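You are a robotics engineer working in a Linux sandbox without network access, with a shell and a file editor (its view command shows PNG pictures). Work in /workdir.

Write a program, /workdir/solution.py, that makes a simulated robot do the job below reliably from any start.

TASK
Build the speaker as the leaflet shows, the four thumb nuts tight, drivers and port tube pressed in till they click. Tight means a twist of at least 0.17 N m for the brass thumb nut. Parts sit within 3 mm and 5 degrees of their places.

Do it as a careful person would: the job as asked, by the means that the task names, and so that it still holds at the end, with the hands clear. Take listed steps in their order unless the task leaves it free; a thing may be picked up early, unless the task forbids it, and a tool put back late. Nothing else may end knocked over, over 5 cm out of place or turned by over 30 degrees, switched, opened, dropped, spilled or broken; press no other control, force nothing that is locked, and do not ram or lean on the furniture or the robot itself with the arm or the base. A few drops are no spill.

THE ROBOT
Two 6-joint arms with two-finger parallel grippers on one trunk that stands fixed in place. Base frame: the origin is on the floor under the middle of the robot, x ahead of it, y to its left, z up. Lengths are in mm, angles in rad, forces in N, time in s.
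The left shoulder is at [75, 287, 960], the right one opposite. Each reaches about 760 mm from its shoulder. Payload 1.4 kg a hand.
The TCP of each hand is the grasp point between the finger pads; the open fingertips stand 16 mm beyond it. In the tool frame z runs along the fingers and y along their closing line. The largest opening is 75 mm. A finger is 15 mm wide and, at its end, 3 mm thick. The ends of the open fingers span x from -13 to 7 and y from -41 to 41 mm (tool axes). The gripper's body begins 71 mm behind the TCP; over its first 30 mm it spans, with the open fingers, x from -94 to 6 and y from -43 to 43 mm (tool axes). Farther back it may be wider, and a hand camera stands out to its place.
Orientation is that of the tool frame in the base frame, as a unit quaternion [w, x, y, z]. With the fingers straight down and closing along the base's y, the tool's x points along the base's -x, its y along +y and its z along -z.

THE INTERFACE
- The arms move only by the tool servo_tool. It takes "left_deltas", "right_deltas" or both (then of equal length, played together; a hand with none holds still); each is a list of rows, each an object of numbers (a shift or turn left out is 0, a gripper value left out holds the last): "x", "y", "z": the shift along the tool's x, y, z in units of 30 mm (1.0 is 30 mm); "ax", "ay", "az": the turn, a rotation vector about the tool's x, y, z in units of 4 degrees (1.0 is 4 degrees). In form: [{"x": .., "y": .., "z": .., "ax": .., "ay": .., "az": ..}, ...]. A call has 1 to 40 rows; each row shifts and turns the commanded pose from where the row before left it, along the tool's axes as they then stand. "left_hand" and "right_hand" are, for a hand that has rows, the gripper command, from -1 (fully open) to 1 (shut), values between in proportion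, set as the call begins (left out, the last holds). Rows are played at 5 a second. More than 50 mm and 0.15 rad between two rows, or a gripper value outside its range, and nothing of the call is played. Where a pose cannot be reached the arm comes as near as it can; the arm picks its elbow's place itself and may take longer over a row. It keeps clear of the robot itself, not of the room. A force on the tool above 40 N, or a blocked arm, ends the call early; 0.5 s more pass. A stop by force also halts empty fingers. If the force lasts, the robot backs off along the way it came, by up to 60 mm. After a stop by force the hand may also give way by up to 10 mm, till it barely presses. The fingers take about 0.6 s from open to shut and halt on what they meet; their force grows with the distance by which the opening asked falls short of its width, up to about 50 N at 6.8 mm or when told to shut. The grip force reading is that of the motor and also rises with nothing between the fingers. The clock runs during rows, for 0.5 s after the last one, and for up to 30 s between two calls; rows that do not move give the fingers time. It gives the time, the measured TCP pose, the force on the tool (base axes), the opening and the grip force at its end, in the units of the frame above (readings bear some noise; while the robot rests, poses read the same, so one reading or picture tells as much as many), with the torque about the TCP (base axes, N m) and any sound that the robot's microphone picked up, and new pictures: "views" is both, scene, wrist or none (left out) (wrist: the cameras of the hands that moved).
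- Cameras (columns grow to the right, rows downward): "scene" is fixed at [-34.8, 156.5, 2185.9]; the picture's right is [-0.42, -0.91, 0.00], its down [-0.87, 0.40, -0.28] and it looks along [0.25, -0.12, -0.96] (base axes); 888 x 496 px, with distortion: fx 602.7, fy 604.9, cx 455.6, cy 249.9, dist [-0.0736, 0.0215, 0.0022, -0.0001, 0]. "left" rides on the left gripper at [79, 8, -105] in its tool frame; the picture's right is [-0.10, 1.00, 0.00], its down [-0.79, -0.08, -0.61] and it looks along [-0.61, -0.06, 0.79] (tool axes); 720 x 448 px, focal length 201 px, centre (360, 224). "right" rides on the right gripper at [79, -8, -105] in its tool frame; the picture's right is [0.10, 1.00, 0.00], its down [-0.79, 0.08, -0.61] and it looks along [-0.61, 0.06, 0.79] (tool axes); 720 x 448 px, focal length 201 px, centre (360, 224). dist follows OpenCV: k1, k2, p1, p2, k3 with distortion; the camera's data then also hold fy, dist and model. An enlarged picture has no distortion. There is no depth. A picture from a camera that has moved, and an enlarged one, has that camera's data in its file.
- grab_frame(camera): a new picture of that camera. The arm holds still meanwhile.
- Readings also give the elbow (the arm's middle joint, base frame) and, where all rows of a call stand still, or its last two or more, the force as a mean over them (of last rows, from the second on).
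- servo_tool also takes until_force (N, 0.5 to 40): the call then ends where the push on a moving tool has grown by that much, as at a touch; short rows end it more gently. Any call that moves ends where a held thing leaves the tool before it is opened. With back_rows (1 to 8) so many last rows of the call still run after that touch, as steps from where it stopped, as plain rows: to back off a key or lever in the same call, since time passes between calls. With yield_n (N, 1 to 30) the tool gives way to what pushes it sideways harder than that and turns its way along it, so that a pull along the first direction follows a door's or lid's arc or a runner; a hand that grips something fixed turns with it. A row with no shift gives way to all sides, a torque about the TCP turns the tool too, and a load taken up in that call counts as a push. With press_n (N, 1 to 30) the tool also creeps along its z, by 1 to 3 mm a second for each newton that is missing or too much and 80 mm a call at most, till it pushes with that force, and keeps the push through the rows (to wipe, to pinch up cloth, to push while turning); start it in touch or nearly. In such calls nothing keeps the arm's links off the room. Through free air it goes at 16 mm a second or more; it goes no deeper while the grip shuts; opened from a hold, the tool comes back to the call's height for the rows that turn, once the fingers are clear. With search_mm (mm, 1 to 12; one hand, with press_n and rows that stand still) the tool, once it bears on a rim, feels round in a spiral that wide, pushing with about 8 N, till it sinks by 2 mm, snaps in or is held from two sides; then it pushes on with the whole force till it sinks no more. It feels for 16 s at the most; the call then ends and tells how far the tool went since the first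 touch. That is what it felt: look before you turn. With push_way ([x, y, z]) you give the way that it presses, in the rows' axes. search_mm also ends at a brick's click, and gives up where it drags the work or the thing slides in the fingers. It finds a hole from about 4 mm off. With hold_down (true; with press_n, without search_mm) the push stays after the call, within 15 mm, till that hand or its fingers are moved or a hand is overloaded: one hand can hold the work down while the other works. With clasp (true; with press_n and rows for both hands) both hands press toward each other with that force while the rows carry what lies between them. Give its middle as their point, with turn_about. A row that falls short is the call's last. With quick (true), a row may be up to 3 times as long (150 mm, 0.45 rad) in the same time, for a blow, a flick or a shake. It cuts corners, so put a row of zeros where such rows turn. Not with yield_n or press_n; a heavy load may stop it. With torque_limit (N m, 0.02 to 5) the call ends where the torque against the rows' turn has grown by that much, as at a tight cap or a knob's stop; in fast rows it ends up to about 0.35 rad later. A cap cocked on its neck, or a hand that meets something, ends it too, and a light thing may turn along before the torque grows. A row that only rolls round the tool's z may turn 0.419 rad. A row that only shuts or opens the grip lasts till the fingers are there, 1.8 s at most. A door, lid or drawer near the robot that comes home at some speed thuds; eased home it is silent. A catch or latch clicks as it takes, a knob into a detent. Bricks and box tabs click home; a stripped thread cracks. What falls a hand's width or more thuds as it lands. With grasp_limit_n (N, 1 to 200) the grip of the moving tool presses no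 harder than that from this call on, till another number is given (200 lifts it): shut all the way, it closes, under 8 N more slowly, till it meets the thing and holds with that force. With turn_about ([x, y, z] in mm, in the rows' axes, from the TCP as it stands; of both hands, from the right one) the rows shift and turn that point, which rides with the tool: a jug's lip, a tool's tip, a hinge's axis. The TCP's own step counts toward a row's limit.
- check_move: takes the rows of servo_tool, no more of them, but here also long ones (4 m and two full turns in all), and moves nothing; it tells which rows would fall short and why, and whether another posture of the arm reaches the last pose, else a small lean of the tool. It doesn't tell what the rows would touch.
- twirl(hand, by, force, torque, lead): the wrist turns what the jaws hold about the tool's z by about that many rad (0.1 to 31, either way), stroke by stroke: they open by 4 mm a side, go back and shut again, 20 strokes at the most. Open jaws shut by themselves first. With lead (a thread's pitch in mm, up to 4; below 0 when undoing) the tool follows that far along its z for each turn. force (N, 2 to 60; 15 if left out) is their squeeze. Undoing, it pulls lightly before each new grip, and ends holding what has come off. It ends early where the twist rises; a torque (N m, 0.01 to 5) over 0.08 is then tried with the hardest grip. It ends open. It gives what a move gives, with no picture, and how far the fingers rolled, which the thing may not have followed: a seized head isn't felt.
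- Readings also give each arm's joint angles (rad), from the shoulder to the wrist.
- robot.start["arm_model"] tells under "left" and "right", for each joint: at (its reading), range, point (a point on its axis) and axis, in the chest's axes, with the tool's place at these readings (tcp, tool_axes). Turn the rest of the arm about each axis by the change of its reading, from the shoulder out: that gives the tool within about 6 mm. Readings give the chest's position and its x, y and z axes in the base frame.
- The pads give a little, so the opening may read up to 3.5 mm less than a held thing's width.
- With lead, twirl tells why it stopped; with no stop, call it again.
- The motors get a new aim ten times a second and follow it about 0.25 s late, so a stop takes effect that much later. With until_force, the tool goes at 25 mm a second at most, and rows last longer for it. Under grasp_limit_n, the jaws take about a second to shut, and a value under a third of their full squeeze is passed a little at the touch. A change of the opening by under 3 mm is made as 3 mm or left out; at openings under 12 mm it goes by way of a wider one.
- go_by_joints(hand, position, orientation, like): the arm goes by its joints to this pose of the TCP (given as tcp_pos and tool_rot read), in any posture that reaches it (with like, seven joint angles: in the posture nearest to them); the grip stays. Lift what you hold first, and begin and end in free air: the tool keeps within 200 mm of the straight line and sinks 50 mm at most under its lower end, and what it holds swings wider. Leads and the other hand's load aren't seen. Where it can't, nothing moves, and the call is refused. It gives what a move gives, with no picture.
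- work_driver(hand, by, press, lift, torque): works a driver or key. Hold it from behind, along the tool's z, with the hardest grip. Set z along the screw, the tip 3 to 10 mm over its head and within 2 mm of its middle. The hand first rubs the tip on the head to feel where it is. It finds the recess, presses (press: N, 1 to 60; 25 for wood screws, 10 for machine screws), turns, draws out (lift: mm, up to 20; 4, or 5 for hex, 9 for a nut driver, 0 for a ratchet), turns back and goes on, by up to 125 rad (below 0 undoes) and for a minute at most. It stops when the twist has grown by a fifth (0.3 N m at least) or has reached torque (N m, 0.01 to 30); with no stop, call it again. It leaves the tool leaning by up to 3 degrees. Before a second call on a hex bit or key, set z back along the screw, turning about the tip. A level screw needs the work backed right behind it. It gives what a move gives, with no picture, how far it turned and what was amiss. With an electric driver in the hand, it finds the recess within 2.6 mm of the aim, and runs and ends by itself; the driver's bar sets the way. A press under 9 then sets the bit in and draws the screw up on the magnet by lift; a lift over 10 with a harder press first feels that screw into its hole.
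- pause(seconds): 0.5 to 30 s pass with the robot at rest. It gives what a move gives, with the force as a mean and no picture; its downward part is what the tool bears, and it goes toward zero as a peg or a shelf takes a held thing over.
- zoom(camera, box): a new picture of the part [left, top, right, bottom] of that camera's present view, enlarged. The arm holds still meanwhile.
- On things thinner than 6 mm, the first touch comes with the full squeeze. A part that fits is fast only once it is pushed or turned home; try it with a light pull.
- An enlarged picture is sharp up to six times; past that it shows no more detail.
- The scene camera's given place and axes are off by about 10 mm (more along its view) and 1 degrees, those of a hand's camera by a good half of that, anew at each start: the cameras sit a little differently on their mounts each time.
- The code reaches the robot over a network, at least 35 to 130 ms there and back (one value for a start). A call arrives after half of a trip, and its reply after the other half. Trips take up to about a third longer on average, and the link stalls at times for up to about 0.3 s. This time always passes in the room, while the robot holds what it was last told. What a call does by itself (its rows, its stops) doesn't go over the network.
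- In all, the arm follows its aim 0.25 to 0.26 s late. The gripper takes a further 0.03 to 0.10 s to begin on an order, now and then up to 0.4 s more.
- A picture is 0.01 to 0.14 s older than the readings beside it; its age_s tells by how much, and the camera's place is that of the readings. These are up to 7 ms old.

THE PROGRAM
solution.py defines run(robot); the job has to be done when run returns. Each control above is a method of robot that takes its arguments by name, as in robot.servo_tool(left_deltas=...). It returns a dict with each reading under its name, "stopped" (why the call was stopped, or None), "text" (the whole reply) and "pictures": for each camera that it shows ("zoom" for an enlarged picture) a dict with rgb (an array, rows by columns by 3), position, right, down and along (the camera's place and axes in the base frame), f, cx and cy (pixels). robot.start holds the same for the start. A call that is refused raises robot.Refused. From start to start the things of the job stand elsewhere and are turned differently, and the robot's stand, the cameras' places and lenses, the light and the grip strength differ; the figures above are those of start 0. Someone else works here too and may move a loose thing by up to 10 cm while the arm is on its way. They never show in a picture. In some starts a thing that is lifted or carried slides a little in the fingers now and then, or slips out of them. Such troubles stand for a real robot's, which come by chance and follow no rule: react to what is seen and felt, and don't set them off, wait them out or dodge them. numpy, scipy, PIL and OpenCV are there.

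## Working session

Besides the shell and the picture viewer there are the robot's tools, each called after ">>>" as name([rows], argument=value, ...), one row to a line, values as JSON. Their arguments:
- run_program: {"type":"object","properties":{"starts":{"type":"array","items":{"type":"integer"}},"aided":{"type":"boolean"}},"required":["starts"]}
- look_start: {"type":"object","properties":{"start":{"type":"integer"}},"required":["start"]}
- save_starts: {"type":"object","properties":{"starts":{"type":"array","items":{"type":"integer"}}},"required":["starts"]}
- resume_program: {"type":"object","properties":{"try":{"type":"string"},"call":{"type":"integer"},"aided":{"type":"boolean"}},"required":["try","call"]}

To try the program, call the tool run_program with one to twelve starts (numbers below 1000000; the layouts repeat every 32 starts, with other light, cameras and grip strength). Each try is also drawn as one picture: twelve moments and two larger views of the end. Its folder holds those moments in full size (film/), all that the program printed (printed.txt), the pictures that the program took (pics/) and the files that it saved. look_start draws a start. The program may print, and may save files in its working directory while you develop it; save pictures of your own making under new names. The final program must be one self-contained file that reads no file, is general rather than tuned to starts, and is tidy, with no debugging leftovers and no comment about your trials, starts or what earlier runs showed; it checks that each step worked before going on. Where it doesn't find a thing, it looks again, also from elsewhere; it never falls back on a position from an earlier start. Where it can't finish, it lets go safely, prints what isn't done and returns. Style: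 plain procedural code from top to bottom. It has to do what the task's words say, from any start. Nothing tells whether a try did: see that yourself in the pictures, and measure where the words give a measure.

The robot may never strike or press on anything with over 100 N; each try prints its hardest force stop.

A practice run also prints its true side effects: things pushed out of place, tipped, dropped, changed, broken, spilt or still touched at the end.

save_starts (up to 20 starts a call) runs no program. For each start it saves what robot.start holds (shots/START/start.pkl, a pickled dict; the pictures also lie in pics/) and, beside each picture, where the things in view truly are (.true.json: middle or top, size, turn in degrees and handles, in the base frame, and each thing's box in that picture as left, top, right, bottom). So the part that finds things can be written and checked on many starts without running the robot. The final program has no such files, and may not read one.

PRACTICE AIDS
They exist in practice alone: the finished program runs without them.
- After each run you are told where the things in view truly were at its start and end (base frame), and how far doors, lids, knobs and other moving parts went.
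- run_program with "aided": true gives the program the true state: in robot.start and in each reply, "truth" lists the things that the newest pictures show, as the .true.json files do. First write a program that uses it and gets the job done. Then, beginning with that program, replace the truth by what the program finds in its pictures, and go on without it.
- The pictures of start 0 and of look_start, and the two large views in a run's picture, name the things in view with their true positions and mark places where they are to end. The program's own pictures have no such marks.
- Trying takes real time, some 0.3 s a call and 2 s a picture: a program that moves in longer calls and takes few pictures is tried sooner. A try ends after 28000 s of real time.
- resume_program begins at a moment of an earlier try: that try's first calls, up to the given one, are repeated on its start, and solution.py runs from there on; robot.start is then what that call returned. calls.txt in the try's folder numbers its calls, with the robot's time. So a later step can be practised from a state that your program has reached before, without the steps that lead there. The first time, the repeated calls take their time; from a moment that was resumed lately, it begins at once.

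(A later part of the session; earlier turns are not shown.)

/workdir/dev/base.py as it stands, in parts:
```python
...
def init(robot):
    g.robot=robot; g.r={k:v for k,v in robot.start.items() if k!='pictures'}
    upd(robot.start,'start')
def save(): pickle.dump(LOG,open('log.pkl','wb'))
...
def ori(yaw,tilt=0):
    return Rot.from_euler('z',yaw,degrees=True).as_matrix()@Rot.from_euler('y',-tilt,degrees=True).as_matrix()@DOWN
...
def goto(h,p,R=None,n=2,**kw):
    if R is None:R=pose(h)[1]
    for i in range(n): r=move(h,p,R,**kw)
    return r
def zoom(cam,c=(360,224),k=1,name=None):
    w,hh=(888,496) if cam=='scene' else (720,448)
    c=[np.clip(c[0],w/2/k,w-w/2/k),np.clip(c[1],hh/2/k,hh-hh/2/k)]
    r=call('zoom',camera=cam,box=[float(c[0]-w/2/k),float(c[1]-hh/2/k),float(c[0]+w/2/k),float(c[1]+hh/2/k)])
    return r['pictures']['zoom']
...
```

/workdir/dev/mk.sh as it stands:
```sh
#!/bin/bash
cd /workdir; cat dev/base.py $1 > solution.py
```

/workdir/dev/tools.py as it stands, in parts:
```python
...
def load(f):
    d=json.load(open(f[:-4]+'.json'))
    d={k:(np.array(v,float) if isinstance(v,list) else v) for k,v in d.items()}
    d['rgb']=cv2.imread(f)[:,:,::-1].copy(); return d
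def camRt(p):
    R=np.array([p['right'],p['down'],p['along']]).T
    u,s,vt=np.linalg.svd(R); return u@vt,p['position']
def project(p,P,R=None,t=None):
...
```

View /workdir/dev/a.png

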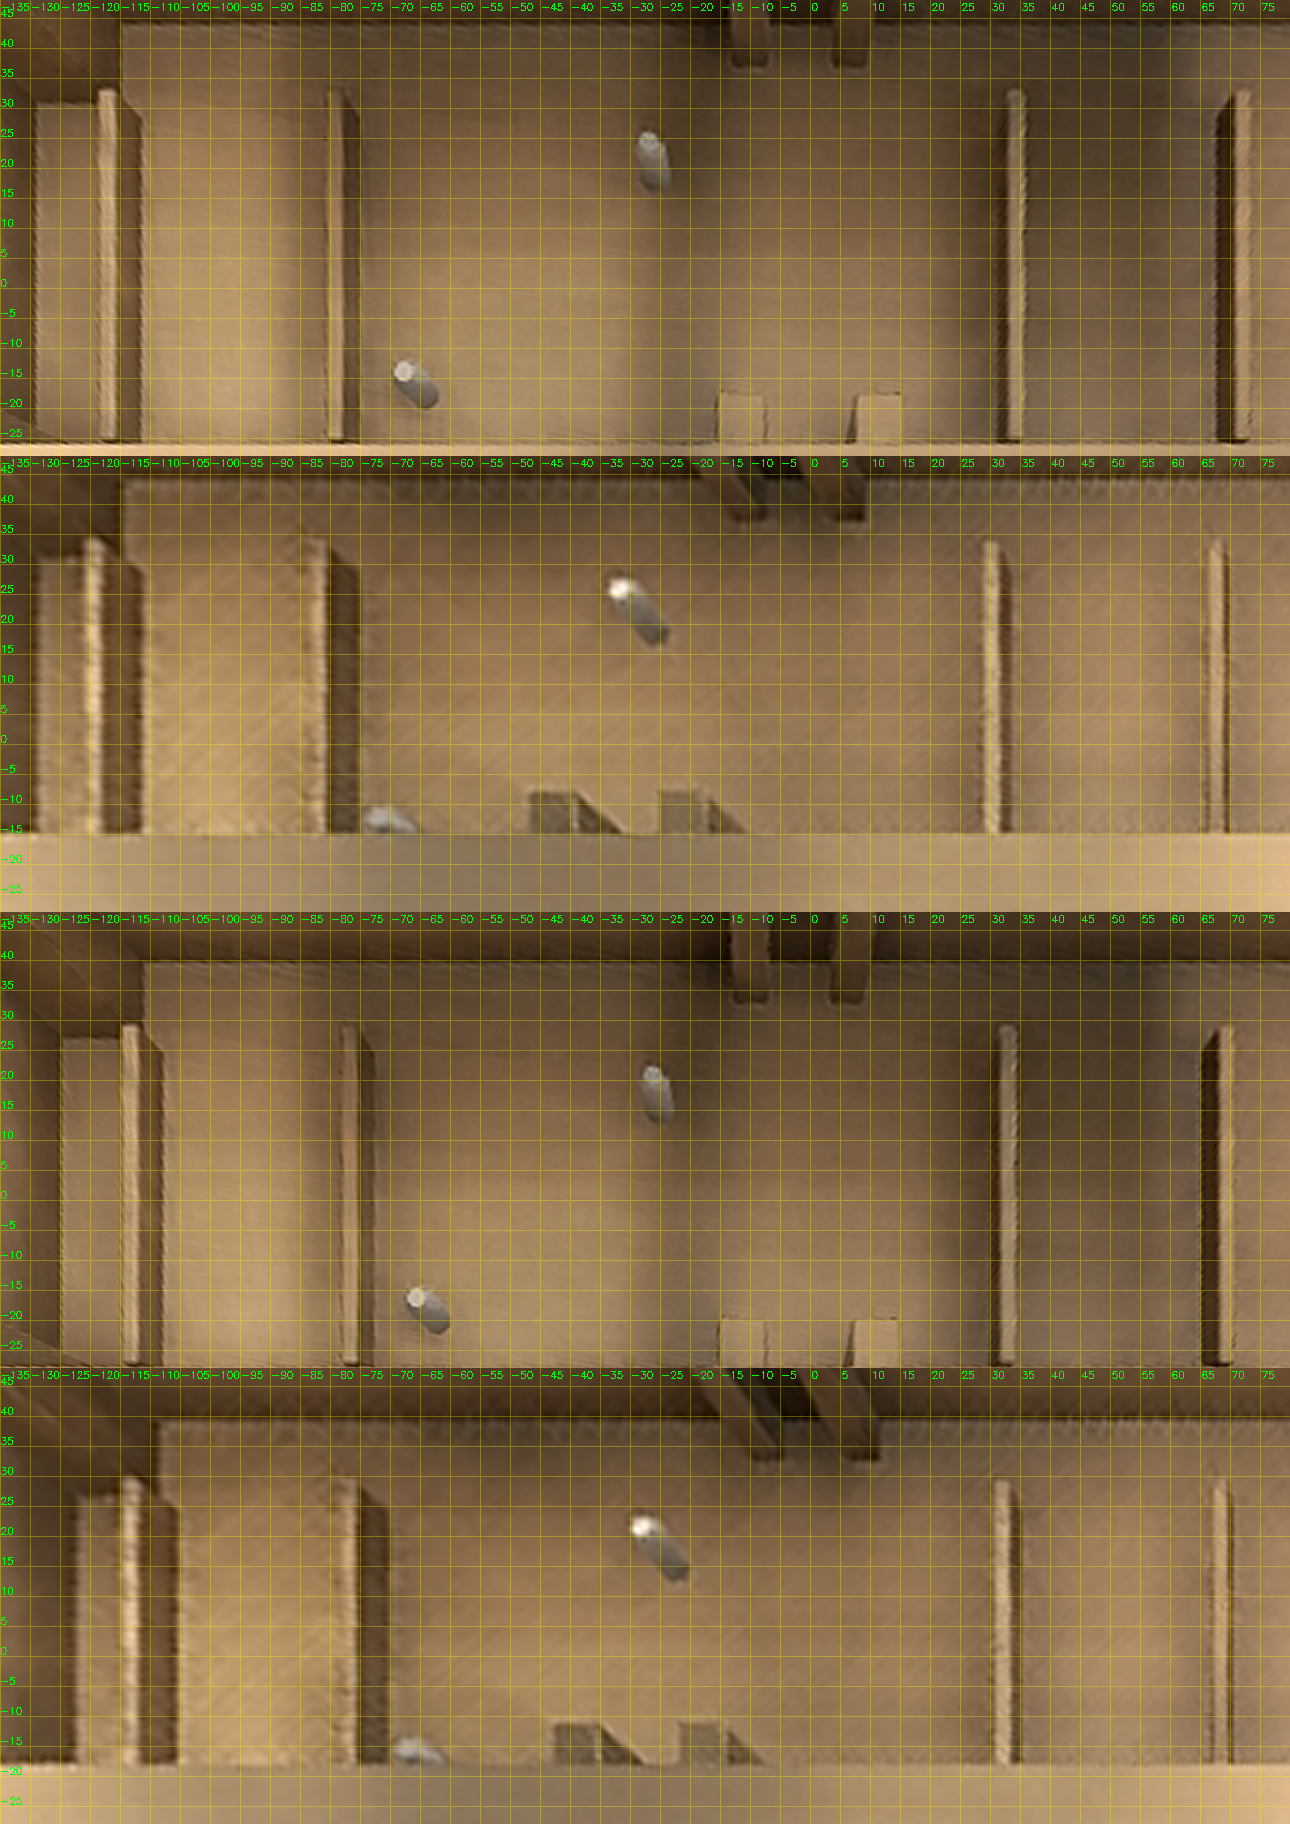

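```bash
cd /workdir
cat > dev/core.py <<'E'
import cv2
import numpy as np
from scipy import ndimage
from scipy.spatial import ConvexHull
from scipy.spatial.transform import Rotation

TABLE = 740.0
RIM = TABLE + 82.0
UP = np.array([0.0, 0.0, 1.0])


def unit(v):
    v = np.asarray(v, float)
    return v / np.maximum(np.linalg.norm(v, axis=-1, keepdims=True), 1e-9)


def turn(vector):
    return Rotation.from_rotvec(vector).as_matrix()


def turn_of(matrix):
    return Rotation.from_matrix(matrix[:3, :3]).as_rotvec()


def frame(at=(0, 0, 0), yaw=0.0, axes=None):
    pose = np.eye(4)
    pose[:3, :3] = turn(UP * np.radians(yaw)) if axes is None else axes
    pose[:3, 3] = at
    return pose


def inv(pose):
    return frame(-pose[:3, :3].T @ pose[:3, 3], axes=pose[:3, :3].T)


def apply(pose, points):
    return np.asarray(points, float) @ pose[:3, :3].T + pose[:3, 3]


def nudge(pose, twist):
    return frame(pose[:3, 3] + twist[:3], axes=turn(twist[3:]) @ pose[:3, :3])


def twist_between(a, b):
    return np.r_[b[:3, 3] - a[:3, 3], turn_of(b[:3, :3] @ a[:3, :3].T)]


def chain(model, angles):
    """Tool pose and the joints' points and axes, in the chest's frame."""
    moved, points, axes = np.eye(4), [], []
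    for j in (0, 1, 3, 4, 5, 6):
        point, axis = np.array(model['point'][j]), unit(model['axis'][j])
        points.append(apply(moved, point))
        axes.append(moved[:3, :3] @ axis)
        rot = turn(axis * (angles[j] - model['at'][j]))
        moved = moved @ frame(point - rot @ point, axes=rot)
    tool = frame(model['tcp'], axes=Rotation.from_matrix(np.transpose(model['tool_axes'])).as_matrix())
    return moved @ tool, np.array(points), np.array(axes)


def to_pixels(view, points):
    local = apply(inv(view['pose']), points)
    return local[..., :2] / np.maximum(local[..., 2:], 1.0) * view['f'] + view['centre']


def line(a, b, step=4.0, trim=1.5):
    a, b = np.asarray(a, float), np.asarray(b, float)
    length = np.linalg.norm(b - a)
    along = np.linspace(trim, length - trim, max(2, int(length / step)))
    return np.c_[a + along[:, None] * unit(b - a), np.tile(unit(b - a), (len(along), 1))]


def polygon(corners, z, step=4.0):
    corners = [(x, y, z) for x, y in corners]
    return np.vstack([line(a, b, step) for a, b in zip(corners, corners[1:] + corners[:1])])


def rectangle(x, y, z, step=4.0):
    return polygon([(-x, -y), (x, -y), (x, y), (-x, y)], z, step)


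def circle(x, y, z, radius, count=32):
    a = np.arange(count) * 2 * np.pi / count
    return np.c_[x + radius * np.cos(a), y + radius * np.sin(a), np.full(count, z), -np.sin(a), np.cos(a), 0 * a]


def flip(edges):
    return edges * [1, 1, 1, -1, -1, -1]


def cabinet_edges(eye):
    half = [(114, -43), (114, -30), (128, -30), (128, 30), (114, 30), (114, 43)]
    inner = half + [(-x, -y) for x, y in half]
    floor = polygon(inner, -70)
    floor = floor[(np.cross(floor[:, 3:], eye - floor[:, :3])[:, 2] > 8) & (np.abs(floor[:, 0]) > 14)]
    deep = [floor]
    for x in (-113.25, -76.75, 31.75, 68.25):
        side = np.sign(eye[0] - x)
        if abs(eye[0] - x) > 35:
            deep.append(line((x + 1.25 * side, -28 * side, -64), (x + 1.25 * side, 28 * side, -64)))
            deep.append(line((x + 1.25 * side, 28 * side, -70), (x + 1.25 * side, -28 * side, -70)))
    deep = np.vstack(deep)
    at_rim = deep[:, :3] + (eye - deep[:, :3]) * (-deep[:, 2] / (eye[2] - deep[:, 2]))[:, None]
    deep = deep[(np.abs(at_rim[:, 0]) < 124) & (np.abs(at_rim[:, 1]) < 39)]
    foot = rectangle(140, 55, -70)
    foot = foot[np.cross(foot[:, 3:], eye - foot[:, :3])[:, 2] < -40]
    return [('wood', rectangle(140, 55, 0)), ('wood', flip(polygon(inner, 0))), ('light', deep)]
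E
cat >> dev/core.py <<'E'


SHADES = {'wood': (1.5, 0, -1.0), 'light': (0.33, 0.34, 0.33)}


def shade(view, name, blur=1.0):
    if (name, blur) not in view:
        view[name, blur] = cv2.GaussianBlur(view['log'] @ np.float32(SHADES[name]), (0, 0), blur)
    return view[name, blur]


def sample(image, pixels):
    return ndimage.map_coordinates(image, [pixels[..., 1] - 0.5, pixels[..., 0] - 0.5], order=1, mode='nearest')


def edge_pixels(view, pose, edges):
    points = apply(pose, edges[:, :3])
    pixels = to_pixels(view, points)
    along = unit(to_pixels(view, points + 0.2 * edges[:, 3:] @ pose[:3, :3].T) - pixels)
    return points, pixels, np.c_[-along[:, 1], along[:, 0]]


def inside(view, pixels):
    height, width = view['free'].shape
    return (pixels > 3).all(-1) & (pixels < (width - 3, height - 3)).all(-1) & (sample(view['free'], pixels) > 0.5)


def match_edges(view, pose, model, reach):
    found = []
    steps = np.arange(-reach - 1.5, reach + 1.6, 0.5)
    for name, edges in model(apply(inv(pose), view['pose'][:3, 3])):
        points, pixels, normals = edge_pixels(view, pose, edges)
        keep = inside(view, pixels)
        points, pixels, normals = points[keep], pixels[keep], normals[keep]
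        profile = sample(shade(view, name), pixels[:, None] + steps[:, None] * normals[:, None])
        drop = profile[:, :-4] - profile[:, 4:]
        best = np.argmax(np.minimum(drop[:, 1:-1], 0.15 + 0.2 * drop[:, 1:-1]) * np.exp(-0.5 * (steps[3:-3] / reach) ** 2), 1) + 1
        before, peak, after = (drop[np.arange(len(best)), best + k] for k in (-1, 0, 1))
        offset = steps[best + 2] + 0.5 * np.clip(0.5 * (before - after) / np.minimum(before - 2 * peak + after, -1e-9), -1, 1)
        found.append(np.c_[apply(inv(pose), points), pixels + offset[:, None] * normals, normals, np.clip(peak / 0.08, 0, 1)])
    return np.vstack(found)


def fit(view, model, start, prior, spread, reaches=(8, 5, 3, 2, 2)):
    pose, firm = start, np.diag(1 / np.r_[spread[:3], np.radians(spread[3:])] ** 2)
    for reach in reaches:
        found = match_edges(view, pose, model, reach)
        for _ in range(4):
            points = apply(pose, found[:, :3])
            local = apply(inv(view['pose']), points)
            miss = ((found[:, 3:5] - to_pixels(view, points)) * found[:, 5:7]).sum(1)
            pull = np.c_[found[:, 5:7], -(found[:, 5:7] * local[:, :2]).sum(1) / local[:, 2]] * (view['f'] / local[:, 2:]) @ view['pose'][:3, :3].T
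            slope = np.c_[pull, np.cross(points - pose[:3, 3], pull)]
            weight = found[:, 7] / (1 + (miss / (0.3 * reach)) ** 2) ** 2 / 4
            info = slope.T * weight @ slope
            pose = nudge(pose, np.linalg.solve(info + firm, slope.T * weight @ miss + firm @ twist_between(pose, prior)))
    good = (found[:, 7] > 0.5) & (np.abs(miss) < 1.2)
    return {'pose': pose, 'count': good.sum(), 'share': good.sum() / max(len(good), 1), 'info': info, 'rms': np.sqrt(np.mean(miss[good] ** 2))}


def search(view, model, guess, shift, yaws=(0,), keep=3):
    """Shift the model over the table plane and keep the best poses."""
    grid = np.mgrid[-1:1:25j, -1:1:25j].reshape(2, -1).T * shift
    grid = np.c_[grid, 0 * grid[:, 0]]
    distance = np.linalg.norm(guess[:3, 3] - view['pose'][:3, 3])
    blur = float(np.clip(round(shift / 20 * view['f'] / distance), 1, 8))
    height, width = view['free'].shape
    ranked = []
    for yaw in yaws:
        pose, score = nudge(guess, np.r_[0, 0, 0, UP * np.radians(yaw)]), 0
        for name, edges in model(apply(inv(pose), view['pose'][:3, 3])):
            points, _, normals = edge_pixels(view, pose, edges[::2])
            pixels = to_pixels(view, points + grid[:, None])
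            a, b = (np.clip(pixels + side * blur * normals, 0, (width - 1, height - 1)).astype(int) for side in (-1, 1))
            image = shade(view, name, blur)
            drop = (image[a[..., 1], a[..., 0]] - image[b[..., 1], b[..., 0]]) * view['free'][a[..., 1], a[..., 0]] * view['free'][b[..., 1], b[..., 0]]
            score = score + np.clip(drop, -0.15, 0.15).sum(1)
        ranked.append((score.max(), nudge(pose, np.r_[grid[score.argmax()], 0, 0, 0])))
    return [pose for _, pose in sorted(ranked, key=lambda r: -r[0])[:keep]]


def make_view(picture):
    rgb = picture['rgb']
    axes = Rotation.from_matrix(np.c_[picture['right'], picture['down'], picture['along']]).as_matrix()
    dark = cv2.blur(rgb, (3, 3)).max(2) < 60
    dark = cv2.morphologyEx(dark.astype('uint8'), cv2.MORPH_OPEN, np.ones((5, 5)))
    return {'rgb': rgb, 'log': np.log(rgb.astype('float32') + 12), 'pose': frame(picture['position'], axes=axes), 'f': picture['f'],
            'centre': np.array([picture['cx'], picture['cy']]), 'free': np.ones(rgb.shape[:2], 'float32')}
E
cat > dev/e4.py <<'E'
def run(robot):
    init(robot)
    cab=[t for t in robot.start['truth'] if 'speaker cab' in t['name']][0]
    C=np.array(cab['centre']); C[2]=810
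    rng=np.random.default_rng(1)
    for h,o,s in (('left','right',1),('right','left',-1)):
        goto(o,[200,-s*560,1050],ori(0))
        base=np.array([60,300*s])
        n=0
        while n<28:
            p=C+[rng.uniform(-130,80),rng.uniform(-120,120),0]; p[2]=rng.uniform(885,1000)
            az=np.degrees(np.arctan2(*(p[:2]-base)[::-1]))
            yaw=az+rng.uniform(-100,100)
            R=Rot.from_rotvec(np.radians([rng.uniform(-15,15),rng.uniform(-15,15),0])).as_matrix()@ori(yaw,rng.uniform(-5,15))
            W=p-166.3*R[:,2]-44.3*R[:,0]; J4=W+[0,0,74]
            if np.hypot(np.linalg.norm(J4[:2]-base)-20,J4[2]-960)>490: continue
            if np.linalg.norm(J4[:2]-base)<250: continue
            cam=p+R@[79,0,-105]; d=R.T@(C-cam); d=d/np.linalg.norm(d)
            if d@[-0.4,0,0.92]<0.88: continue
            if max(W[0],cam[0])>C[0]+130: continue
            p0,R0=pose(h)
            if np.linalg.norm(Rot.from_matrix(R0.T@R).as_rotvec())>2.4: continue
            n+=1
            goto(h,p,R,n=1,step=45); zoom(h,(360,150),1.35)
            if n%4==0:
                goto(h,p+rng.uniform(-3,3,3),R,n=1); zoom(h,(360,150),1.35)
        goto(h,[250,s*400,1000],ori(0))
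    save()
E
dev/mk.sh dev/e4.py
```

```text
(no output)
```

>>> run_program(starts=[4,17], aided=true)

```text
start 4: the program ran to its end; ended at 175 s after 148 calls; force stops 0; side effects: none; picture: runs/010_start4/film.png
truly, at the start (base frame, mm): speaker cabinet middle [375.0, 25.0, 794.0], turned 177.0 degrees; crossover middle [338.0, 306.0, 770.0], turned -91.0 degrees; window brace middle [339.0, 426.0, 782.0], turned -91.0 degrees; damping pad middle [257.0, 382.0, 768.0], turned -49.0 degrees; damping pad middle [264.0, 265.0, 768.0], turned 164.0 degrees; speaker baffle middle [456.0, 340.0, 768.0], turned -91.0 degrees; woofer middle [523.0, -246.0, 768.0], turned -45.0 degrees; woofer middle [371.0, -343.0, 768.0], turned 145.0 degrees; tweeter middle [393.0, -202.0, 761.0], turned 170.0 degrees; port tube middle [475.0, -360.0, 765.0], turned -180.0 degrees; brass thumb nut middle [269.0, -127.0, 747.0], turned -96.0 degrees; brass thumb nut middle [331.0, -222.0, 755.0], turned 37.0 degrees; brass thumb nut middle [286.0, -435.0, 755.0], turned 60.0 degrees; brass thumb nut middle [385.0, -420.0, 755.0], turned 102.0 degrees; cabinet parts board middle [368.0, 341.0, 753.0], turned -91.0 degrees; driver parts board middle [404.0, -316.0, 746.0], turned -90.0 degrees
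truly, at the end (base frame, mm): speaker cabinet middle [375.0, 25.0, 794.0], turned 177.0 degrees; crossover middle [338.0, 306.0, 770.0], turned -91.0 degrees; window brace middle [339.0, 426.0, 782.0], turned -91.0 degrees; damping pad middle [257.0, 382.0, 768.0], turned -49.0 degrees; damping pad middle [264.0, 265.0, 768.0], turned 164.0 degrees; speaker baffle middle [456.0, 340.0, 768.0], turned -91.0 degrees; woofer middle [523.0, -246.0, 768.0], turned -45.0 degrees; woofer middle [371.0, -343.0, 768.0], turned 145.0 degrees; tweeter middle [393.0, -202.0, 761.0], turned 170.0 degrees; port tube middle [475.0, -360.0, 765.0], turned -180.0 degrees; brass thumb nut middle [269.0, -127.0, 747.0], turned -96.0 degrees; brass thumb nut middle [331.0, -222.0, 755.0], turned 37.0 degrees; brass thumb nut middle [286.0, -435.0, 755.0], turned 60.0 degrees; brass thumb nut middle [385.0, -420.0, 755.0], turned 102.0 degrees; driver parts board middle [404.0, -316.0, 746.0], turned -90.0 degrees; cabinet parts board middle [368.0, 341.0, 753.0], turned -91.0 degrees
 75.1
t127.6 right to [314.44 -84.61 901.3 ] err [-0.04 -1.29 -0.8 ] [-0.1   0.21  0.1 ] F [1.5, 0.3, -0.1] w 75.1
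t129.2 right to [353.94 -34.4  917.84] err [-0.24  0.6   0.86] [ 0.29 -0.97  0.35] F [-2.0, -1.4, -0.8] w 75.1
t132.0 right to [271.33  18.09 964.1 ] err [ 3.47 -1.09  0.9 ] [ 0.07  0.88 -0.24] F [5.1, 3.3, 1.8] w 75.1
t134.4 right to [330.47 -59.44 886.26] err [-1.57  3.24  4.34] [ 0.71 -0.29 -0.38] F [0.0, -0.3, 0.7] w 75.1
t135.9 right to [256.51 -40.78 979.88] err [ 1.59 -1.42 -5.28] [-0.42  0.62  0.72] F [1.2, 4.5, 0.9] w 75.1
t137.0 right to [256.25 -37.86 980.46] err [-0.75 -0.94  2.14] [-0.19 -0.4  -0.24] F [-1.6, -3.6, -2.3] w 75.1
t139.4 right to [371.21 -71.41 917.79] err [-2.21  1.61  4.21] [ 0.03 -0.41 -0.28] F [-1.5, -1.2, 0.0] w 75.1
t141.4 right to [363.63 -43.49 921.64] err [-0.03 -5.01 -3.84] [ 1.72 -0.46  2.62] F [-1.9, -2.5, -0.6] w 75.1
t143.2 right to [444.68 -45.06 939.99] err [-1.08  0.96 -5.39] [-1.09  0.59 -0.09] F [-5.0, -3.1, -2.0] w 75.1
t147.1 right to [375.08  11.57 892.21] err [ 2.92 -1.27  2.99] [ 0.91 -0.23  0.29] F [1.5, 0.5, 0.2] w 75.1
t148.1 right to [375.72  10.08 892.55] err [-0.02 -0.78  1.15] [ 0.23 -0.17 -0.24] F [2.7, 2.0, -0.3] w 75.1
t149.5 right to [308.57  85.46 903.57] err [-1.07  1.54  2.13] [-0.16 -0.14  0.12] F [-1.5, -5.4, -1.5] w 75.1
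t152.8 right to [287.86 -22.36 938.04] err [ 0.34  1.66 -3.94] [-0.22  0.38 -0.37] F [0.2, 1.8, 1.5] w 75.1
t154.8 right to [303.55 -39.97 970.83] err [ 0.75 -1.63  3.47] [ 0.14 -0.72  0.3 ] F [-1.8, -0.9, -1.3] w 75.1
t156.4 right to [277.63  10.92 933.28] err [-0.33 -1.02 -2.08] [-0.68  0.33  0.07] F [1.1, 2.3, 0.9] w 75.1
t157.4 right to [278.26   9.18 935.04] err [-0.76  0.42 -0.24] [ 0.33  0.03 -0.05] F [1.9, 3.0, 1.5] w 75.1
t160.2 right to [333.14  64.09 892.28] err [-2.14  2.51  3.52] [0.67 0.03 0.21] F [-0.1, -0.1, 0.6] w 75.1
t163.6 right to [325.16  53.62 887.41] err [ 3.84 -1.12 -3.31] [-0.25  0.16 -0.97] F [1.7, 1.9, 0.5] w 75.1
t165.2 right to [275.92 -79.1  963.31] err [-1.82  2.7   1.69] [0.12 0.02 0.9 ] F [-0.3, -1.8, -1.8] w 75.1
t169.2 right to [318.02  43.64 960.07] err [-0.62 -5.14  0.43] [-0.26 -0.44  0.06] F [1.7, 2.5, 1.9] w 75.1
t170.2 right to [320.14  41.54 957.69] err [-0.14 -0.34 -1.89] [-0.11 -0.02 -0.09] F [-1.0, -1.4, -0.5] w 75.1
t174.0 right to [ 250. -400. 1000.] err [ 1.1  2.7 -1.8] [ 0.46  0.11 -0.34] F [-1.5, 0.7, 0.2] w 75.1
t175.0 right to [ 250. -400. 1000.] err [0.8 0.1 0.7] [0.   0.11 0.23] F [-2.7, 1.8, -2.2] w 75.1

start 17: the program ran to its end; ended at 181 s after 148 calls; force stops 0; side effects: none; picture: runs/010_start17/film.png
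truly, at the start (base frame, mm): speaker cabinet middle [379.0, -23.0, 794.0], turned -79.0 degrees; crossover middle [402.0, 231.0, 768.0], turned -119.0 degrees; window brace middle [401.0, 381.0, 782.0], turned -90.0 degrees; damping pad middle [320.0, 309.0, 768.0], turned -102.0 degrees; damping pad middle [320.0, 236.0, 768.0], turned 0.0 degrees; speaker baffle middle [518.0, 295.0, 768.0], turned -90.0 degrees; woofer middle [554.0, -257.0, 768.0], turned 34.0 degrees; woofer middle [505.0, -367.0, 768.0], turned -102.0 degrees; tweeter middle [456.0, -297.0, 761.0], turned -86.0 degrees; port tube middle [358.0, -393.0, 765.0], turned -8.0 degrees; brass thumb nut middle [533.0, -150.0, 747.0], turned 40.0 degrees; brass thumb nut middle [367.0, -278.0, 755.0], turned -13.0 degrees; brass thumb nut middle [300.0, -290.0, 755.0], turned 170.0 degrees; brass thumb nut middle [574.0, -443.0, 755.0], turned 83.0 degrees; cabinet parts board middle [430.0, 295.0, 753.0], turned -90.0 degrees; purple plug middle [552.0, 464.0, 747.0], turned -90.0 degrees
truly, at the end (base frame, mm): speaker cabinet middle [379.0, -23.0, 794.0], turned -79.0 degrees; crossover middle [402.0, 231.0, 768.0], turned -119.0 degrees; window brace middle [401.0, 381.0, 782.0], turned -90.0 degrees; damping pad middle [320.0, 309.0, 768.0], turned -102.0 degrees; damping pad middle [320.0, 236.0, 768.0], turned 0.0 degrees; speaker baffle middle [518.0, 295.0, 768.0], turned -90.0 degrees; woofer middle [554.0, -257.0, 768.0], turned 34.0 degrees; woofer middle [505.0, -367.0, 768.0], turned -102.0 degrees; tweeter middle [456.0, -297.0, 761.0], turned -86.0 degrees; port tube middle [358.0, -393.0, 765.0], turned -8.0 degrees; brass thumb nut middle [533.0, -150.0, 747.0], turned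 40.0 degrees; brass thumb nut middle [367.0, -278.0, 755.0], turned -13.0 degrees; brass thumb nut middle [300.0, -290.0, 755.0], turned 170.0 degrees; brass thumb nut middle [574.0, -443.0, 755.0], turned 83.0 degrees; driver parts board middle [445.0, -362.0, 746.0], turned -90.0 degrees; cabinet parts board middle [430.0, 295.0, 753.0], turned -90.0 degrees
[390.05 -63.6  982.32] err [ 1.65 -0.3   3.28] [ 0.23 -0.54  0.04] F [0.2, -0.2, 0.2] w 74.9
t135.7 right to [260.51 -88.78 979.88] err [ 4.99 -0.62 -1.68] [-0.23 -0.49  0.02] F [1.1, 0.9, -0.3] w 74.9
t137.5 right to [386.96 -55.41 944.44] err [-4.66  0.51 -0.44] [-0.39 -0.21 -0.06] F [-4.0, -1.7, -1.6] w 74.9
t139.4 right to [299.04  10.24 945.63] err [-0.34  0.86 -0.53] [0.52 0.78 0.78] F [-0.2, 0.3, -0.5] w 74.9
t142.6 right to [324.25  38.8  890.36] err [ 1.55 -1.9   1.44] [ 0.02 -0.66 -0.25] F [-1.9, -1.6, -0.4] w 74.9
t143.6 right to [322.77  37.16 893.28] err [ 0.33 -0.26  0.12] [-0.12 -0.01 -0.24] F [-1.8, -1.4, -1.0] w 74.9
t147.1 right to [438.93 -15.26 892.02] err [-2.13  0.16 -0.52] [-0.13  0.64  0.35] F [-1.9, -2.0, -0.6] w 74.9
t149.3 right to [379.08 -36.43 892.21] err [ 2.32  2.13 -2.61] [-0.3  -0.14  0.08] F [1.8, 1.6, 0.0] w 74.9
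t152.3 right to [376.44 -82.49 949.05] err [ 1.76 -1.11 -0.15] [ 0.84 -0.13 -0.88] F [-0.2, 0.9, 0.4] w 74.9
t154.6 right to [325.3  -89.33 898.16] err [-2.   -0.97  1.74] [-0.5   0.05  0.77] F [0.9, 1.1, 0.1] w 74.9
t155.6 right to [328.07 -89.08 900.96] err [-3.17 -1.52 -0.66] [-0.24 -0.03  0.06] F [-1.0, -0.2, -0.6] w 74.9
t157.2 right to [397.   -12.15 938.32] err [ 1.6  -1.15  1.28] [ 0.54  0.09 -0.31] F [-5.5, -5.1, -2.2] w 74.9
t158.6 right to [312.57  37.46 903.57] err [ 3.53  0.94 -0.07] [-0.26 -0.84  0.14] F [0.2, -0.2, 0.8] w 74.9
t161.9 right to [291.86 -70.36 938.04] err [-1.46  1.26 -2.14] [-0.17  1.08 -0.37] F [1.3, 1.2, 1.0] w 74.9
t163.9 right to [307.55 -87.97 970.83] err [-1.75 -1.73  2.67] [ 0.15 -0.52 -0.02] F [-1.3, -0.5, -1.3] w 74.9
t164.9 right to [306.79 -86.47 968.62] err [ 0.11 -0.33 -0.32] [-0.26 -0.07  0.24] F [-0.8, -2.0, -0.9] w 74.9
t166.2 right to [327.07 -39.54 994.59] err [-14.37 -32.16 -19.39] [ 0.47 -7.   35.46] F [-0.2, 0.3, -0.3] w 74.9
t168.6 right to [ 375.74 -117.16  903.69] err [ 0.46  1.26 -2.49] [-0.61  0.35 -0.12] F [1.6, 1.1, 0.9] w 74.9
t171.4 right to [291.04 -79.71 986.69] err [-0.24 -1.09 -2.19] [ 0.47  0.28 -0.58] F [-0.4, -0.5, -0.7] w 74.9
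t174.7 right to [337.14  16.09 892.28] err [-1.64  2.01  6.82] [ 0.65 -0.42  0.78] F [2.2, 2.1, 0.9] w 74.9
t175.7 right to [336.61  16.21 891.54] err [ 0.49 -1.21 -1.84] [-0.28  0.1   0.06] F [-2.3, -2.0, -0.3] w 74.9
t179.5 right to [ 250. -400. 1000.] err [-4.5  2.4  0.9] [ 0.23 -0.23 -0.34] F [-1.5, 0.5, -0.8] w 74.9
t180.5 right to [ 250. -400. 1000.] err [-1.7 -0.2 -0.8] [ 0.    0.23 -0.34] F [-1.1, 0.5, 0.0] w 74.9
```

```bash
cd /workdir/dev; cat > runs.py <<'E'
import pickle,glob,json,cv2,numpy as np
np.set_printoptions(precision=2, suppress=True, linewidth=220)
def pics(run):
    L=pickle.load(open(f'/workdir/runs/{run}/log.pkl','rb'))
    files=sorted(f for f in glob.glob(f'/workdir/runs/{run}/pics/*.png') if not f.split('/')[-1].startswith('000'))
    E=[(i,e) for i,e in enumerate(L) if i and e['pics']]
    assert len(E)==len(files),(len(E),len(files))
    for (i,e),f in zip(E,files):
        p=dict(list(e['pics'].values())[0]); p['rgb']=cv2.imread(f)[:,:,::-1].copy()
        yield i,e,p,f,L
def draw(view,pose,model,im=None,col=(0,255,0)):
    import core
    if im is None: im=view['rgb'][:,:,::-1].copy()
    for name,ed in model(core.apply(core.inv(pose),view['pose'][:3,3])):
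        for q in core.to_pixels(view,core.apply(pose,ed[:,:3])):
            if abs(q).max()<3000: cv2.circle(im,(int((q[0]-.5)*16),int((q[1]-.5)*16)),14,col,-1,cv2.LINE_AA,4)
    return im
E
cat > cal1.py <<'E'
from core import *
from runs import *
import sys
for run in sys.argv[1:]:
  out=[]
  for i,e,p,f,L in pics(run):
    cab=[t for t in L[0]['r']['truth'] if 'speaker cab' in t['name']][0]
    C=frame(cab['centre'][:2]+[RIM],cab['yaw'])@frame((8,0,0))
    h=e['kw']['camera']; v=make_view(p)
    best=None
    for dz in (0,15):
      for s in search(v,cabinet_edges,nudge(C,np.r_[0,0,dz,0,0,0]),45,(-6,-3,0,3,6),2):
        r=fit(v,cabinet_edges,s,C,[30,30,20,6,6,6],(12,10,8,5,3,2,2))
        if best is None or r['count']>best['count']: best=r
    r=best; camtrue=C@inv(r['pose'])@v['pose']
    tw=twist_between(v['pose'],camtrue)
    sd=np.sqrt(np.diag(np.linalg.inv(r['info']+1e-6*np.eye(6))))
    if len(out)%9==0: print(f[-12:],h,r['count'],'%.2f %.2f'%(r['share'],r['rms']),tw[:3],np.degrees(tw[3:]),np.degrees(sd[3:]))
    out.append(dict(h=h,q=np.array(e['state'][h+'_joint angles']),qprev=np.array(L[i-2]['state'][h+'_joint angles']),cam=v['pose'],r=r,C=C,state=e['state'],f=f))
  pickle.dump((out,L[0]['r']['arm_model']),open(f'cal_{run}.pkl','wb'))
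  print(np.array([o['r']['share'] for o in out]))
E
time python3 cal1.py 010_start4 010_start17
```

```text
005_zoom.png left 382 0.67 0.55 [-4.5   8.62  2.06] [ 1.12  0.14 -3.25] [0.31 0.13 0.1 ]
026_zoom.png left 386 0.72 0.48 [-7.68  4.29  2.04] [ 0.27 -0.71 -3.28] [0.28 0.28 0.13]
048_zoom.png left 321 0.64 0.42 [2.38 7.72 1.14] [ 1.18 -0.86 -3.42] [0.34 0.25 0.19]
069_zoom.png left 404 0.79 0.45 [12.11  1.22  3.22] [ 0.77  0.61 -3.23] [0.24 0.37 0.11]
095_zoom.png right 342 0.75 0.49 [-5.12  0.44  4.84] [-1.82 -3.49 -1.54] [0.25 0.28 0.23]
116_zoom.png right 398 0.68 0.51 [-8.95 10.09 -9.2 ] [-0.48 -3.69 -1.1 ] [0.28 0.17 0.09]
137_zoom.png right 402 0.79 0.53 [-10.68   2.78  -1.18] [-0.46 -3.51 -1.69] [0.36 0.38 0.24]
157_zoom.png right 304 0.79 0.47 [-5.27 -2.15  3.36] [-0.68 -3.12 -2.03] [0.24 0.37 0.24]
[0.67 0.79 0.81 0.64 0.63 0.67 0.55 0.63 0.72 0.72 0.66 0.74 0.69 0.7  0.71 0.67 0.74 0.68 0.64 0.63 0.72 0.73 0.77 0.61 0.62 0.63 0.73 0.79 0.62 0.62 0.73 0.67 0.68 0.68 0.68 0.81 0.75 0.72 0.78 0.8  0.77 0.73 0.74
 0.8  0.8  0.68 0.85 0.76 0.64 0.66 0.78 0.64 0.48 0.78 0.79 0.73 0.69 0.63 0.86 0.85 0.55 0.79 0.74 0.79 0.79 0.78 0.67 0.53 0.83 0.82]
004_zoom.png left 366 0.78 0.50 [13.26  2.1  -8.92] [3.36 0.01 0.16] [0.26 0.2  0.19]
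025_zoom.png left 360 0.77 0.42 [12.12 -1.61 -8.14] [ 3.56 -0.32  0.34] [0.31 0.24 0.24]
047_zoom.png left 417 0.81 0.44 [ 1.43 -1.37 -4.63] [ 3.42 -0.58  0.2 ] [0.16 0.24 0.08]
069_zoom.png left 362 0.71 0.48 [ 9.36 -4.81 -4.55] [ 3.41  0.41 -0.48] [0.25 0.4  0.18]
095_zoom.png right 345 0.76 0.47 [-13.4   -1.49   2.12] [ 0.83 -0.74 -3.51] [0.32 0.17 0.23]
116_zoom.png right 264 0.61 0.48 [-17.29   3.25   1.39] [ 1.47 -1.1  -3.61] [0.49 0.22 0.43]
137_zoom.png right 258 0.75 0.44 [ 0.09 -4.91  3.13] [ 0.02 -1.97 -2.97] [0.39 0.23 0.16]
157_zoom.png right 442 0.83 0.50 [-2.08 -5.25  4.47] [ 0.54 -1.8  -2.97] [0.28 0.24 0.1 ]
[0.78 0.83 0.81 0.85 0.84 0.74 0.76 0.85 0.77 0.77 0.61 0.83 0.81 0.79 0.78 0.82 0.77 0.79 0.81 0.8  0.66 0.68 0.58 0.77 0.8  0.77 0.78 0.71 0.81 0.83 0.66 0.8  0.8  0.7  0.65 0.78 0.76 0.86 0.9  0.91 0.79 0.86 0.84
 0.86 0.84 0.61 0.85 0.76 0.91 0.91 0.78 0.82 0.8  0.74 0.75 0.81 0.83 0.93 0.79 0.8  0.9  0.8  0.86 0.83 0.82 0.78 0.82 0.9  0.85 0.82]
real	0m34.467s
user	0m34.222s
sys	0m0.191s
```

```bash
cd /workdir/dev; cat > cal2.py <<'E'
from core import *
from runs import *
from scipy.optimize import least_squares
import sys
CH=frame((0,0,960))
def levers(tool,pts,axes):
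    # gravity torque proxies (N m) of upper arm, forearm, hand
    com=[((pts[1]+pts[2])/2,1.0,2),((pts[2]+pts[3])/2,1.0,3),(pts[3]*.5+pts[4]*.5,0.5,4),(apply(tool,(-44,0,-110)),0.9,6)]
    tau=np.zeros(6)
    for c,m,n in com:
        for j in range(n): tau[j]+=np.cross(c-pts[j],[0,0,-9.81*m])@axes[j]/1000
    return tau
def solve(data,model,use,verbose=True):
    rows=[]
    for o in data:
        tool,pts,axes=chain(model,o['q'])
        tau=levers(tool,pts,axes); tool=CH@tool; pts=pts+[0,0,960]
        cam=o['cam']; M=o['r']['pose']; c=M[:3,3]
        q=np.delete(o['q'],2); dirn=np.sign(q-np.delete(o['qprev'],2))
        rows.append((o,tool,pts,axes,tau,cam,M,q,dirn))
    C0=data[0]['C']
    names=['off']*6+['cam']*6+['cab']*4+['sag']*6+['base']*5+['back']*6+['gain']*6+['sgn']*6+['len']*4+['foc']
    sig=np.r_[[.05]*6,[8]*3,[.02]*3,2,2,.02,.5,[.02]*6,[5]*3,.02,.02,[.01]*6,[.02]*6,[.01]*6,[3]*4,.01]
    act=np.array([n in use for n in names])
    def resid(xa,raw=False):
        x=np.zeros(len(names)); x[act]=xa; x=x*sig; out=[];rw=[]
        C=nudge(C0,np.r_[x[12:14],x[15],0,0,x[14]])
        for o,tool,pts,axes,tau,cam,M,q,dirn in rows:
            dq=x[:6]+x[16:22]*tau+x[27:33]*dirn+x[33:39]*(q-[0,.5,1.4,1.2,1.57,0])+x[39:45]*np.tanh(tau/.05)
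            E=np.eye(4)
            for j in range(6):
                R=turn(axes[j]*dq[j]); E=E@frame(pts[j]-R@pts[j],axes=R)
            B=turn([x[25],x[26],0]); E=frame(x[22:25]+pts[0]-B@pts[0],axes=B)@E
            E[:3,3]+=x[45]*unit(pts[2]-pts[1])+x[46]*unit(pts[3]-pts[2])+x[47]*unit(pts[4]-pts[3])+x[48]*unit(np.cross(UP,pts[3]-pts[0]))
            camt=E@cam@frame(x[6:9],axes=turn(x[9:12]))
            pred=cam@inv(camt)@C
            d=twist_between(pred,M); cov=np.linalg.inv(o['r']['info'])+np.diag(np.r_[[.15]*3,[.0007]*3]**2)
            out.append(np.linalg.solve(np.linalg.cholesky(cov),d))
            tp=apply(inv(tool),tool[:3,3]+tool[:3,2]*50)
            rw.append(np.r_[d[:3],np.degrees(d[3:])])
        if raw: return np.array(rw),np.array(out),x
        return np.r_[np.concatenate(out),xa]
    r=least_squares(resid,np.zeros(act.sum()),loss='soft_l1')
    rw,nr,x=resid(r.x,True)
    print(use,'cost %.0f'%r.cost,'mad',1.48*np.median(np.abs(rw),0),'rms',np.sqrt((rw**2).mean(0)))
    if verbose:
      for n in dict.fromkeys(names):
        if n in use:
            m=np.array([k==n for k in names]); print('    ',n,np.where(sig[m]<.4,np.degrees(x[m]),x[m]))
    return rw,x
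if __name__=='__main__':
  for run in sys.argv[1:]:
    out,am=pickle.load(open(f'cal_{run}.pkl','rb'))
    for h in ('left','right'):
        data=[o for o in out if o['h']==h]; print(run,h)
        b=['off','cam','cab']
        solve(data,am[h],b,False)
        solve(data,am[h],b+['sag'])
        for k in ('base','back','gain','sgn','len'): solve(data,am[h],b+['sag',k],False)
E
time python3 cal2.py 010_start4 010_start17
```

```text
010_start4 left
['off', 'cam', 'cab'] cost 306 mad [0.57 1.4  0.78 0.33 0.46 0.23] rms [0.92 1.04 0.75 0.31 0.4  0.19]
['off', 'cam', 'cab', 'sag'] cost 203 mad [0.56 0.96 0.52 0.34 0.26 0.24] rms [0.67 0.78 0.45 0.33 0.22 0.17]
     off [ 0.23 -2.52  2.77  0.17  0.03 -2.98]
     cam [ 3.82 -2.54 -2.23 -0.36 -0.34  0.23]
     cab [-6.16  5.23 -0.25  0.11]
     sag [ 0.    0.18 -0.34  1.81  2.84  0.01]
['off', 'cam', 'cab', 'sag', 'base'] cost 160 mad [0.48 0.98 0.49 0.23 0.14 0.21] rms [0.61 0.74 0.38 0.22 0.15 0.15]
['off', 'cam', 'cab', 'sag', 'back'] cost 125 mad [0.4  0.49 0.4  0.3  0.23 0.09] rms [0.49 0.42 0.43 0.29 0.19 0.12]
['off', 'cam', 'cab', 'sag', 'gain'] cost 186 mad [0.52 0.79 0.41 0.4  0.26 0.14] rms [0.7  0.7  0.48 0.34 0.19 0.17]
['off', 'cam', 'cab', 'sag', 'sgn'] cost 195 mad [0.54 0.72 0.49 0.36 0.25 0.22] rms [0.67 0.71 0.44 0.35 0.23 0.16]
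['off', 'cam', 'cab', 'sag', 'len'] cost 180 mad [0.4  0.78 0.49 0.25 0.17 0.21] rms [0.66 0.75 0.52 0.24 0.16 0.17]
010_start4 right
['off', 'cam', 'cab'] cost 378 mad [0.83 1.11 1.07 0.22 0.64 0.36] rms [1.95 2.25 3.06 0.97 0.85 0.44]
['off', 'cam', 'cab', 'sag'] cost 337 mad [0.74 0.91 0.75 0.34 0.49 0.34] rms [1.81 2.13 2.87 0.89 0.73 0.4 ]
     off [ 1.25 -2.86  3.85 -1.85  2.51  2.11]
     cam [ 0.28 -4.69 -0.6   0.14 -0.33 -0.03]
     cab [-0.98 -1.44  0.24  0.06]
     sag [ 0.    0.18 -0.5   1.9   4.28 -0.02]
['off', 'cam', 'cab', 'sag', 'base'] cost 266 mad [0.6  0.89 0.45 0.22 0.26 0.2 ] rms [1.83 2.11 2.77 0.92 0.72 0.35]
['off', 'cam', 'cab', 'sag', 'back'] cost 250 mad [0.62 0.6  0.57 0.32 0.4  0.2 ] rms [1.64 2.   2.91 0.9  0.72 0.38]
['off', 'cam', 'cab', 'sag', 'gain'] cost 311 mad [0.68 0.83 0.54 0.27 0.46 0.39] rms [1.78 2.15 2.77 0.89 0.7  0.44]
['off', 'cam', 'cab', 'sag', 'sgn'] cost 332 mad [0.74 0.91 0.81 0.34 0.59 0.34] rms [1.83 2.1  2.9  0.88 0.75 0.41]
['off', 'cam', 'cab', 'sag', 'len'] cost 309 mad [0.78 0.81 0.84 0.31 0.2  0.26] rms [1.77 2.12 2.86 0.89 0.64 0.4 ]
010_start17 left
['off', 'cam', 'cab'] cost 270 mad [0.82 1.1  0.54 0.17 0.44 0.23] rms [0.77 1.14 0.63 0.24 0.59 0.17]
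['off', 'cam', 'cab', 'sag'] cost 215 mad [0.56 0.84 0.32 0.23 0.27 0.19] rms [0.64 0.84 0.39 0.22 0.38 0.18]
     off [ 0.51 -1.21  2.18  1.48  2.12  1.03]
     cam [-1.37 -0.11 10.49 -0.06  0.17  0.11]
     cab [-11.97   3.76   0.8    0.  ]
     sag [ 0.    0.1  -0.2   1.24  1.5  -0.  ]
['off', 'cam', 'cab', 'sag', 'base'] cost 185 mad [0.68 0.68 0.46 0.12 0.2  0.23] rms [0.65 0.78 0.38 0.14 0.23 0.18]
['off', 'cam', 'cab', 'sag', 'back'] cost 163 mad [0.46 0.59 0.44 0.23 0.28 0.11] rms [0.53 0.68 0.4  0.2  0.39 0.13]
['off', 'cam', 'cab', 'sag', 'gain'] cost 192 mad [0.47 0.6  0.47 0.28 0.22 0.2 ] rms [0.68 0.79 0.37 0.21 0.34 0.15]
['off', 'cam', 'cab', 'sag', 'sgn'] cost 207 mad [0.55 0.65 0.38 0.29 0.29 0.18] rms [0.64 0.78 0.41 0.23 0.37 0.18]
['off', 'cam', 'cab', 'sag', 'len'] cost 187 mad [0.68 0.71 0.53 0.29 0.15 0.17] rms [0.67 0.8  0.48 0.21 0.27 0.18]
010_start17 right
['off', 'cam', 'cab'] cost 221 mad [0.76 0.86 0.89 0.29 0.48 0.17] rms [0.67 0.83 0.76 0.21 0.48 0.18]
['off', 'cam', 'cab', 'sag'] cost 180 mad [0.64 0.83 0.61 0.36 0.42 0.2 ] rms [0.54 0.77 0.67 0.3  0.4  0.21]
     off [ 0.39 -0.92  1.   -2.29  0.39  2.81]
     cam [ -0.99  -4.99 -10.69  -0.05   0.37   0.39]
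     cab [ 5.37  1.62  0.55 -0.08]
     sag [-0.    0.09 -0.11  0.89  1.17 -0.  ]
['off', 'cam', 'cab', 'sag', 'base'] cost 173 mad [0.6  0.76 0.52 0.31 0.41 0.2 ] rms [0.57 0.71 0.64 0.24 0.37 0.2 ]
['off', 'cam', 'cab', 'sag', 'back'] cost 133 mad [0.48 0.66 0.53 0.39 0.4  0.14] rms [0.45 0.63 0.65 0.29 0.4  0.17]
['off', 'cam', 'cab', 'sag', 'gain'] cost 157 mad [0.54 0.79 0.37 0.49 0.35 0.18] rms [0.44 0.85 0.44 0.36 0.34 0.2 ]
['off', 'cam', 'cab', 'sag', 'sgn'] cost 172 mad [0.65 0.81 0.55 0.39 0.44 0.2 ] rms [0.61 0.71 0.65 0.28 0.42 0.21]
['off', 'cam', 'cab', 'sag', 'len'] cost 162 mad [0.54 0.78 0.38 0.47 0.41 0.19] rms [0.46 0.81 0.44 0.35 0.36 0.21]
real	1m34.005s
user	1m33.372s
sys	0m0.081s
```

```bash
cd /workdir/dev; cat > cal3.py <<'E'
from cal2 import *
for run in sys.argv[1:]:
    out,am=pickle.load(open(f'cal_{run}.pkl','rb'))
    for h in ('left','right'):
        data=[o for o in out if o['h']==h and o['r']['share']>.58]; print(run,h)
        solve(data,am[h],['off','cam','cab','sag','back','base','len','sgn'])
E
time python3 cal3.py 010_start4 010_start17
```

```text
010_start4 left
['off', 'cam', 'cab', 'sag', 'back', 'base', 'len', 'sgn'] cost 63 mad [0.32 0.32 0.17 0.16 0.07 0.07] rms [0.4  0.3  0.24 0.14 0.12 0.09]
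     off [ 0.03 -0.26  1.32  0.35 -0.11 -3.22]
     cam [ 4.07 -0.39 -5.48 -0.4  -0.4  -0.  ]
     cab [-0.53  0.56 -0.19  0.02]
     sag [ 0.    0.04 -0.3   0.85  1.39 -0.  ]
     base [ 4.14 -4.52 -2.84  0.46 -0.37]
     back [-0.11 -0.01  0.   -0.02 -0.05 -0.03]
     sgn [ 0.   -0.01  0.05  0.15  0.01 -0.01]
     len [-0.81 -1.62 -1.55 -0.75]
010_start4 right
['off', 'cam', 'cab', 'sag', 'back', 'base', 'len', 'sgn'] cost 82 mad [0.47 0.39 0.35 0.1  0.15 0.11] rms [0.45 0.62 0.53 0.14 0.19 0.15]
     off [ 1.18 -0.18  2.05 -2.17  2.06  2.53]
     cam [-0.29 -2.41 -3.65  0.14 -0.16 -0.35]
     cab [ 0.14 -0.09  0.37  0.01]
     sag [-0.    0.05 -0.39  1.03  2.57  0.01]
     base [-0.88  0.56 -0.88 -0.6  -0.69]
     back [-0.11 -0.03 -0.    0.   -0.05 -0.05]
     sgn [-0.   -0.01  0.07  0.1  -0.02  0.03]
     len [-0.5  -2.89 -2.06 -1.02]
010_start17 left
['off', 'cam', 'cab', 'sag', 'back', 'base', 'len', 'sgn'] cost 104 mad [0.37 0.51 0.28 0.09 0.17 0.1 ] rms [0.48 0.59 0.31 0.14 0.2  0.12]
     off [0.24 0.25 0.65 1.45 2.01 0.87]
     cam [-1.05  1.46  9.25  0.07  0.06  0.13]
     cab [-0.77  0.38  0.81  0.  ]
     sag [-0.    0.03 -0.03  0.68  1.43  0.  ]
     base [10.21 -2.66 -0.29  0.04 -0.52]
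     back [-0.11 -0.   -0.01 -0.03 -0.06 -0.06]
     sgn [-0.    0.01  0.03  0.14 -0.04  0.  ]
     len [-0.69 -1.66  0.64 -1.74]
010_start17 right
['off', 'cam', 'cab', 'sag', 'back', 'base', 'len', 'sgn'] cost 99 mad [0.32 0.68 0.35 0.36 0.33 0.11] rms [0.41 0.61 0.36 0.26 0.31 0.17]
     off [ 0.43  0.06  0.69 -2.54  0.23  2.69]
     cam [ -1.23  -3.06 -12.59  -0.01   0.35   0.54]
     cab [ 0.57  0.23  0.65 -0.01]
     sag [ 0.    0.02 -0.13  0.61  0.05 -0.01]
     base [-4.73 -1.47  0.98 -0.36 -0.04]
     back [-0.1  -0.01 -0.    0.   -0.03 -0.02]
     sgn [ 0.    0.    0.03  0.08  0.07 -0.03]
     len [-1.49 -2.34  0.49 -0.21]
real	0m22.629s
user	0m29.136s
sys	0m0.044s
```

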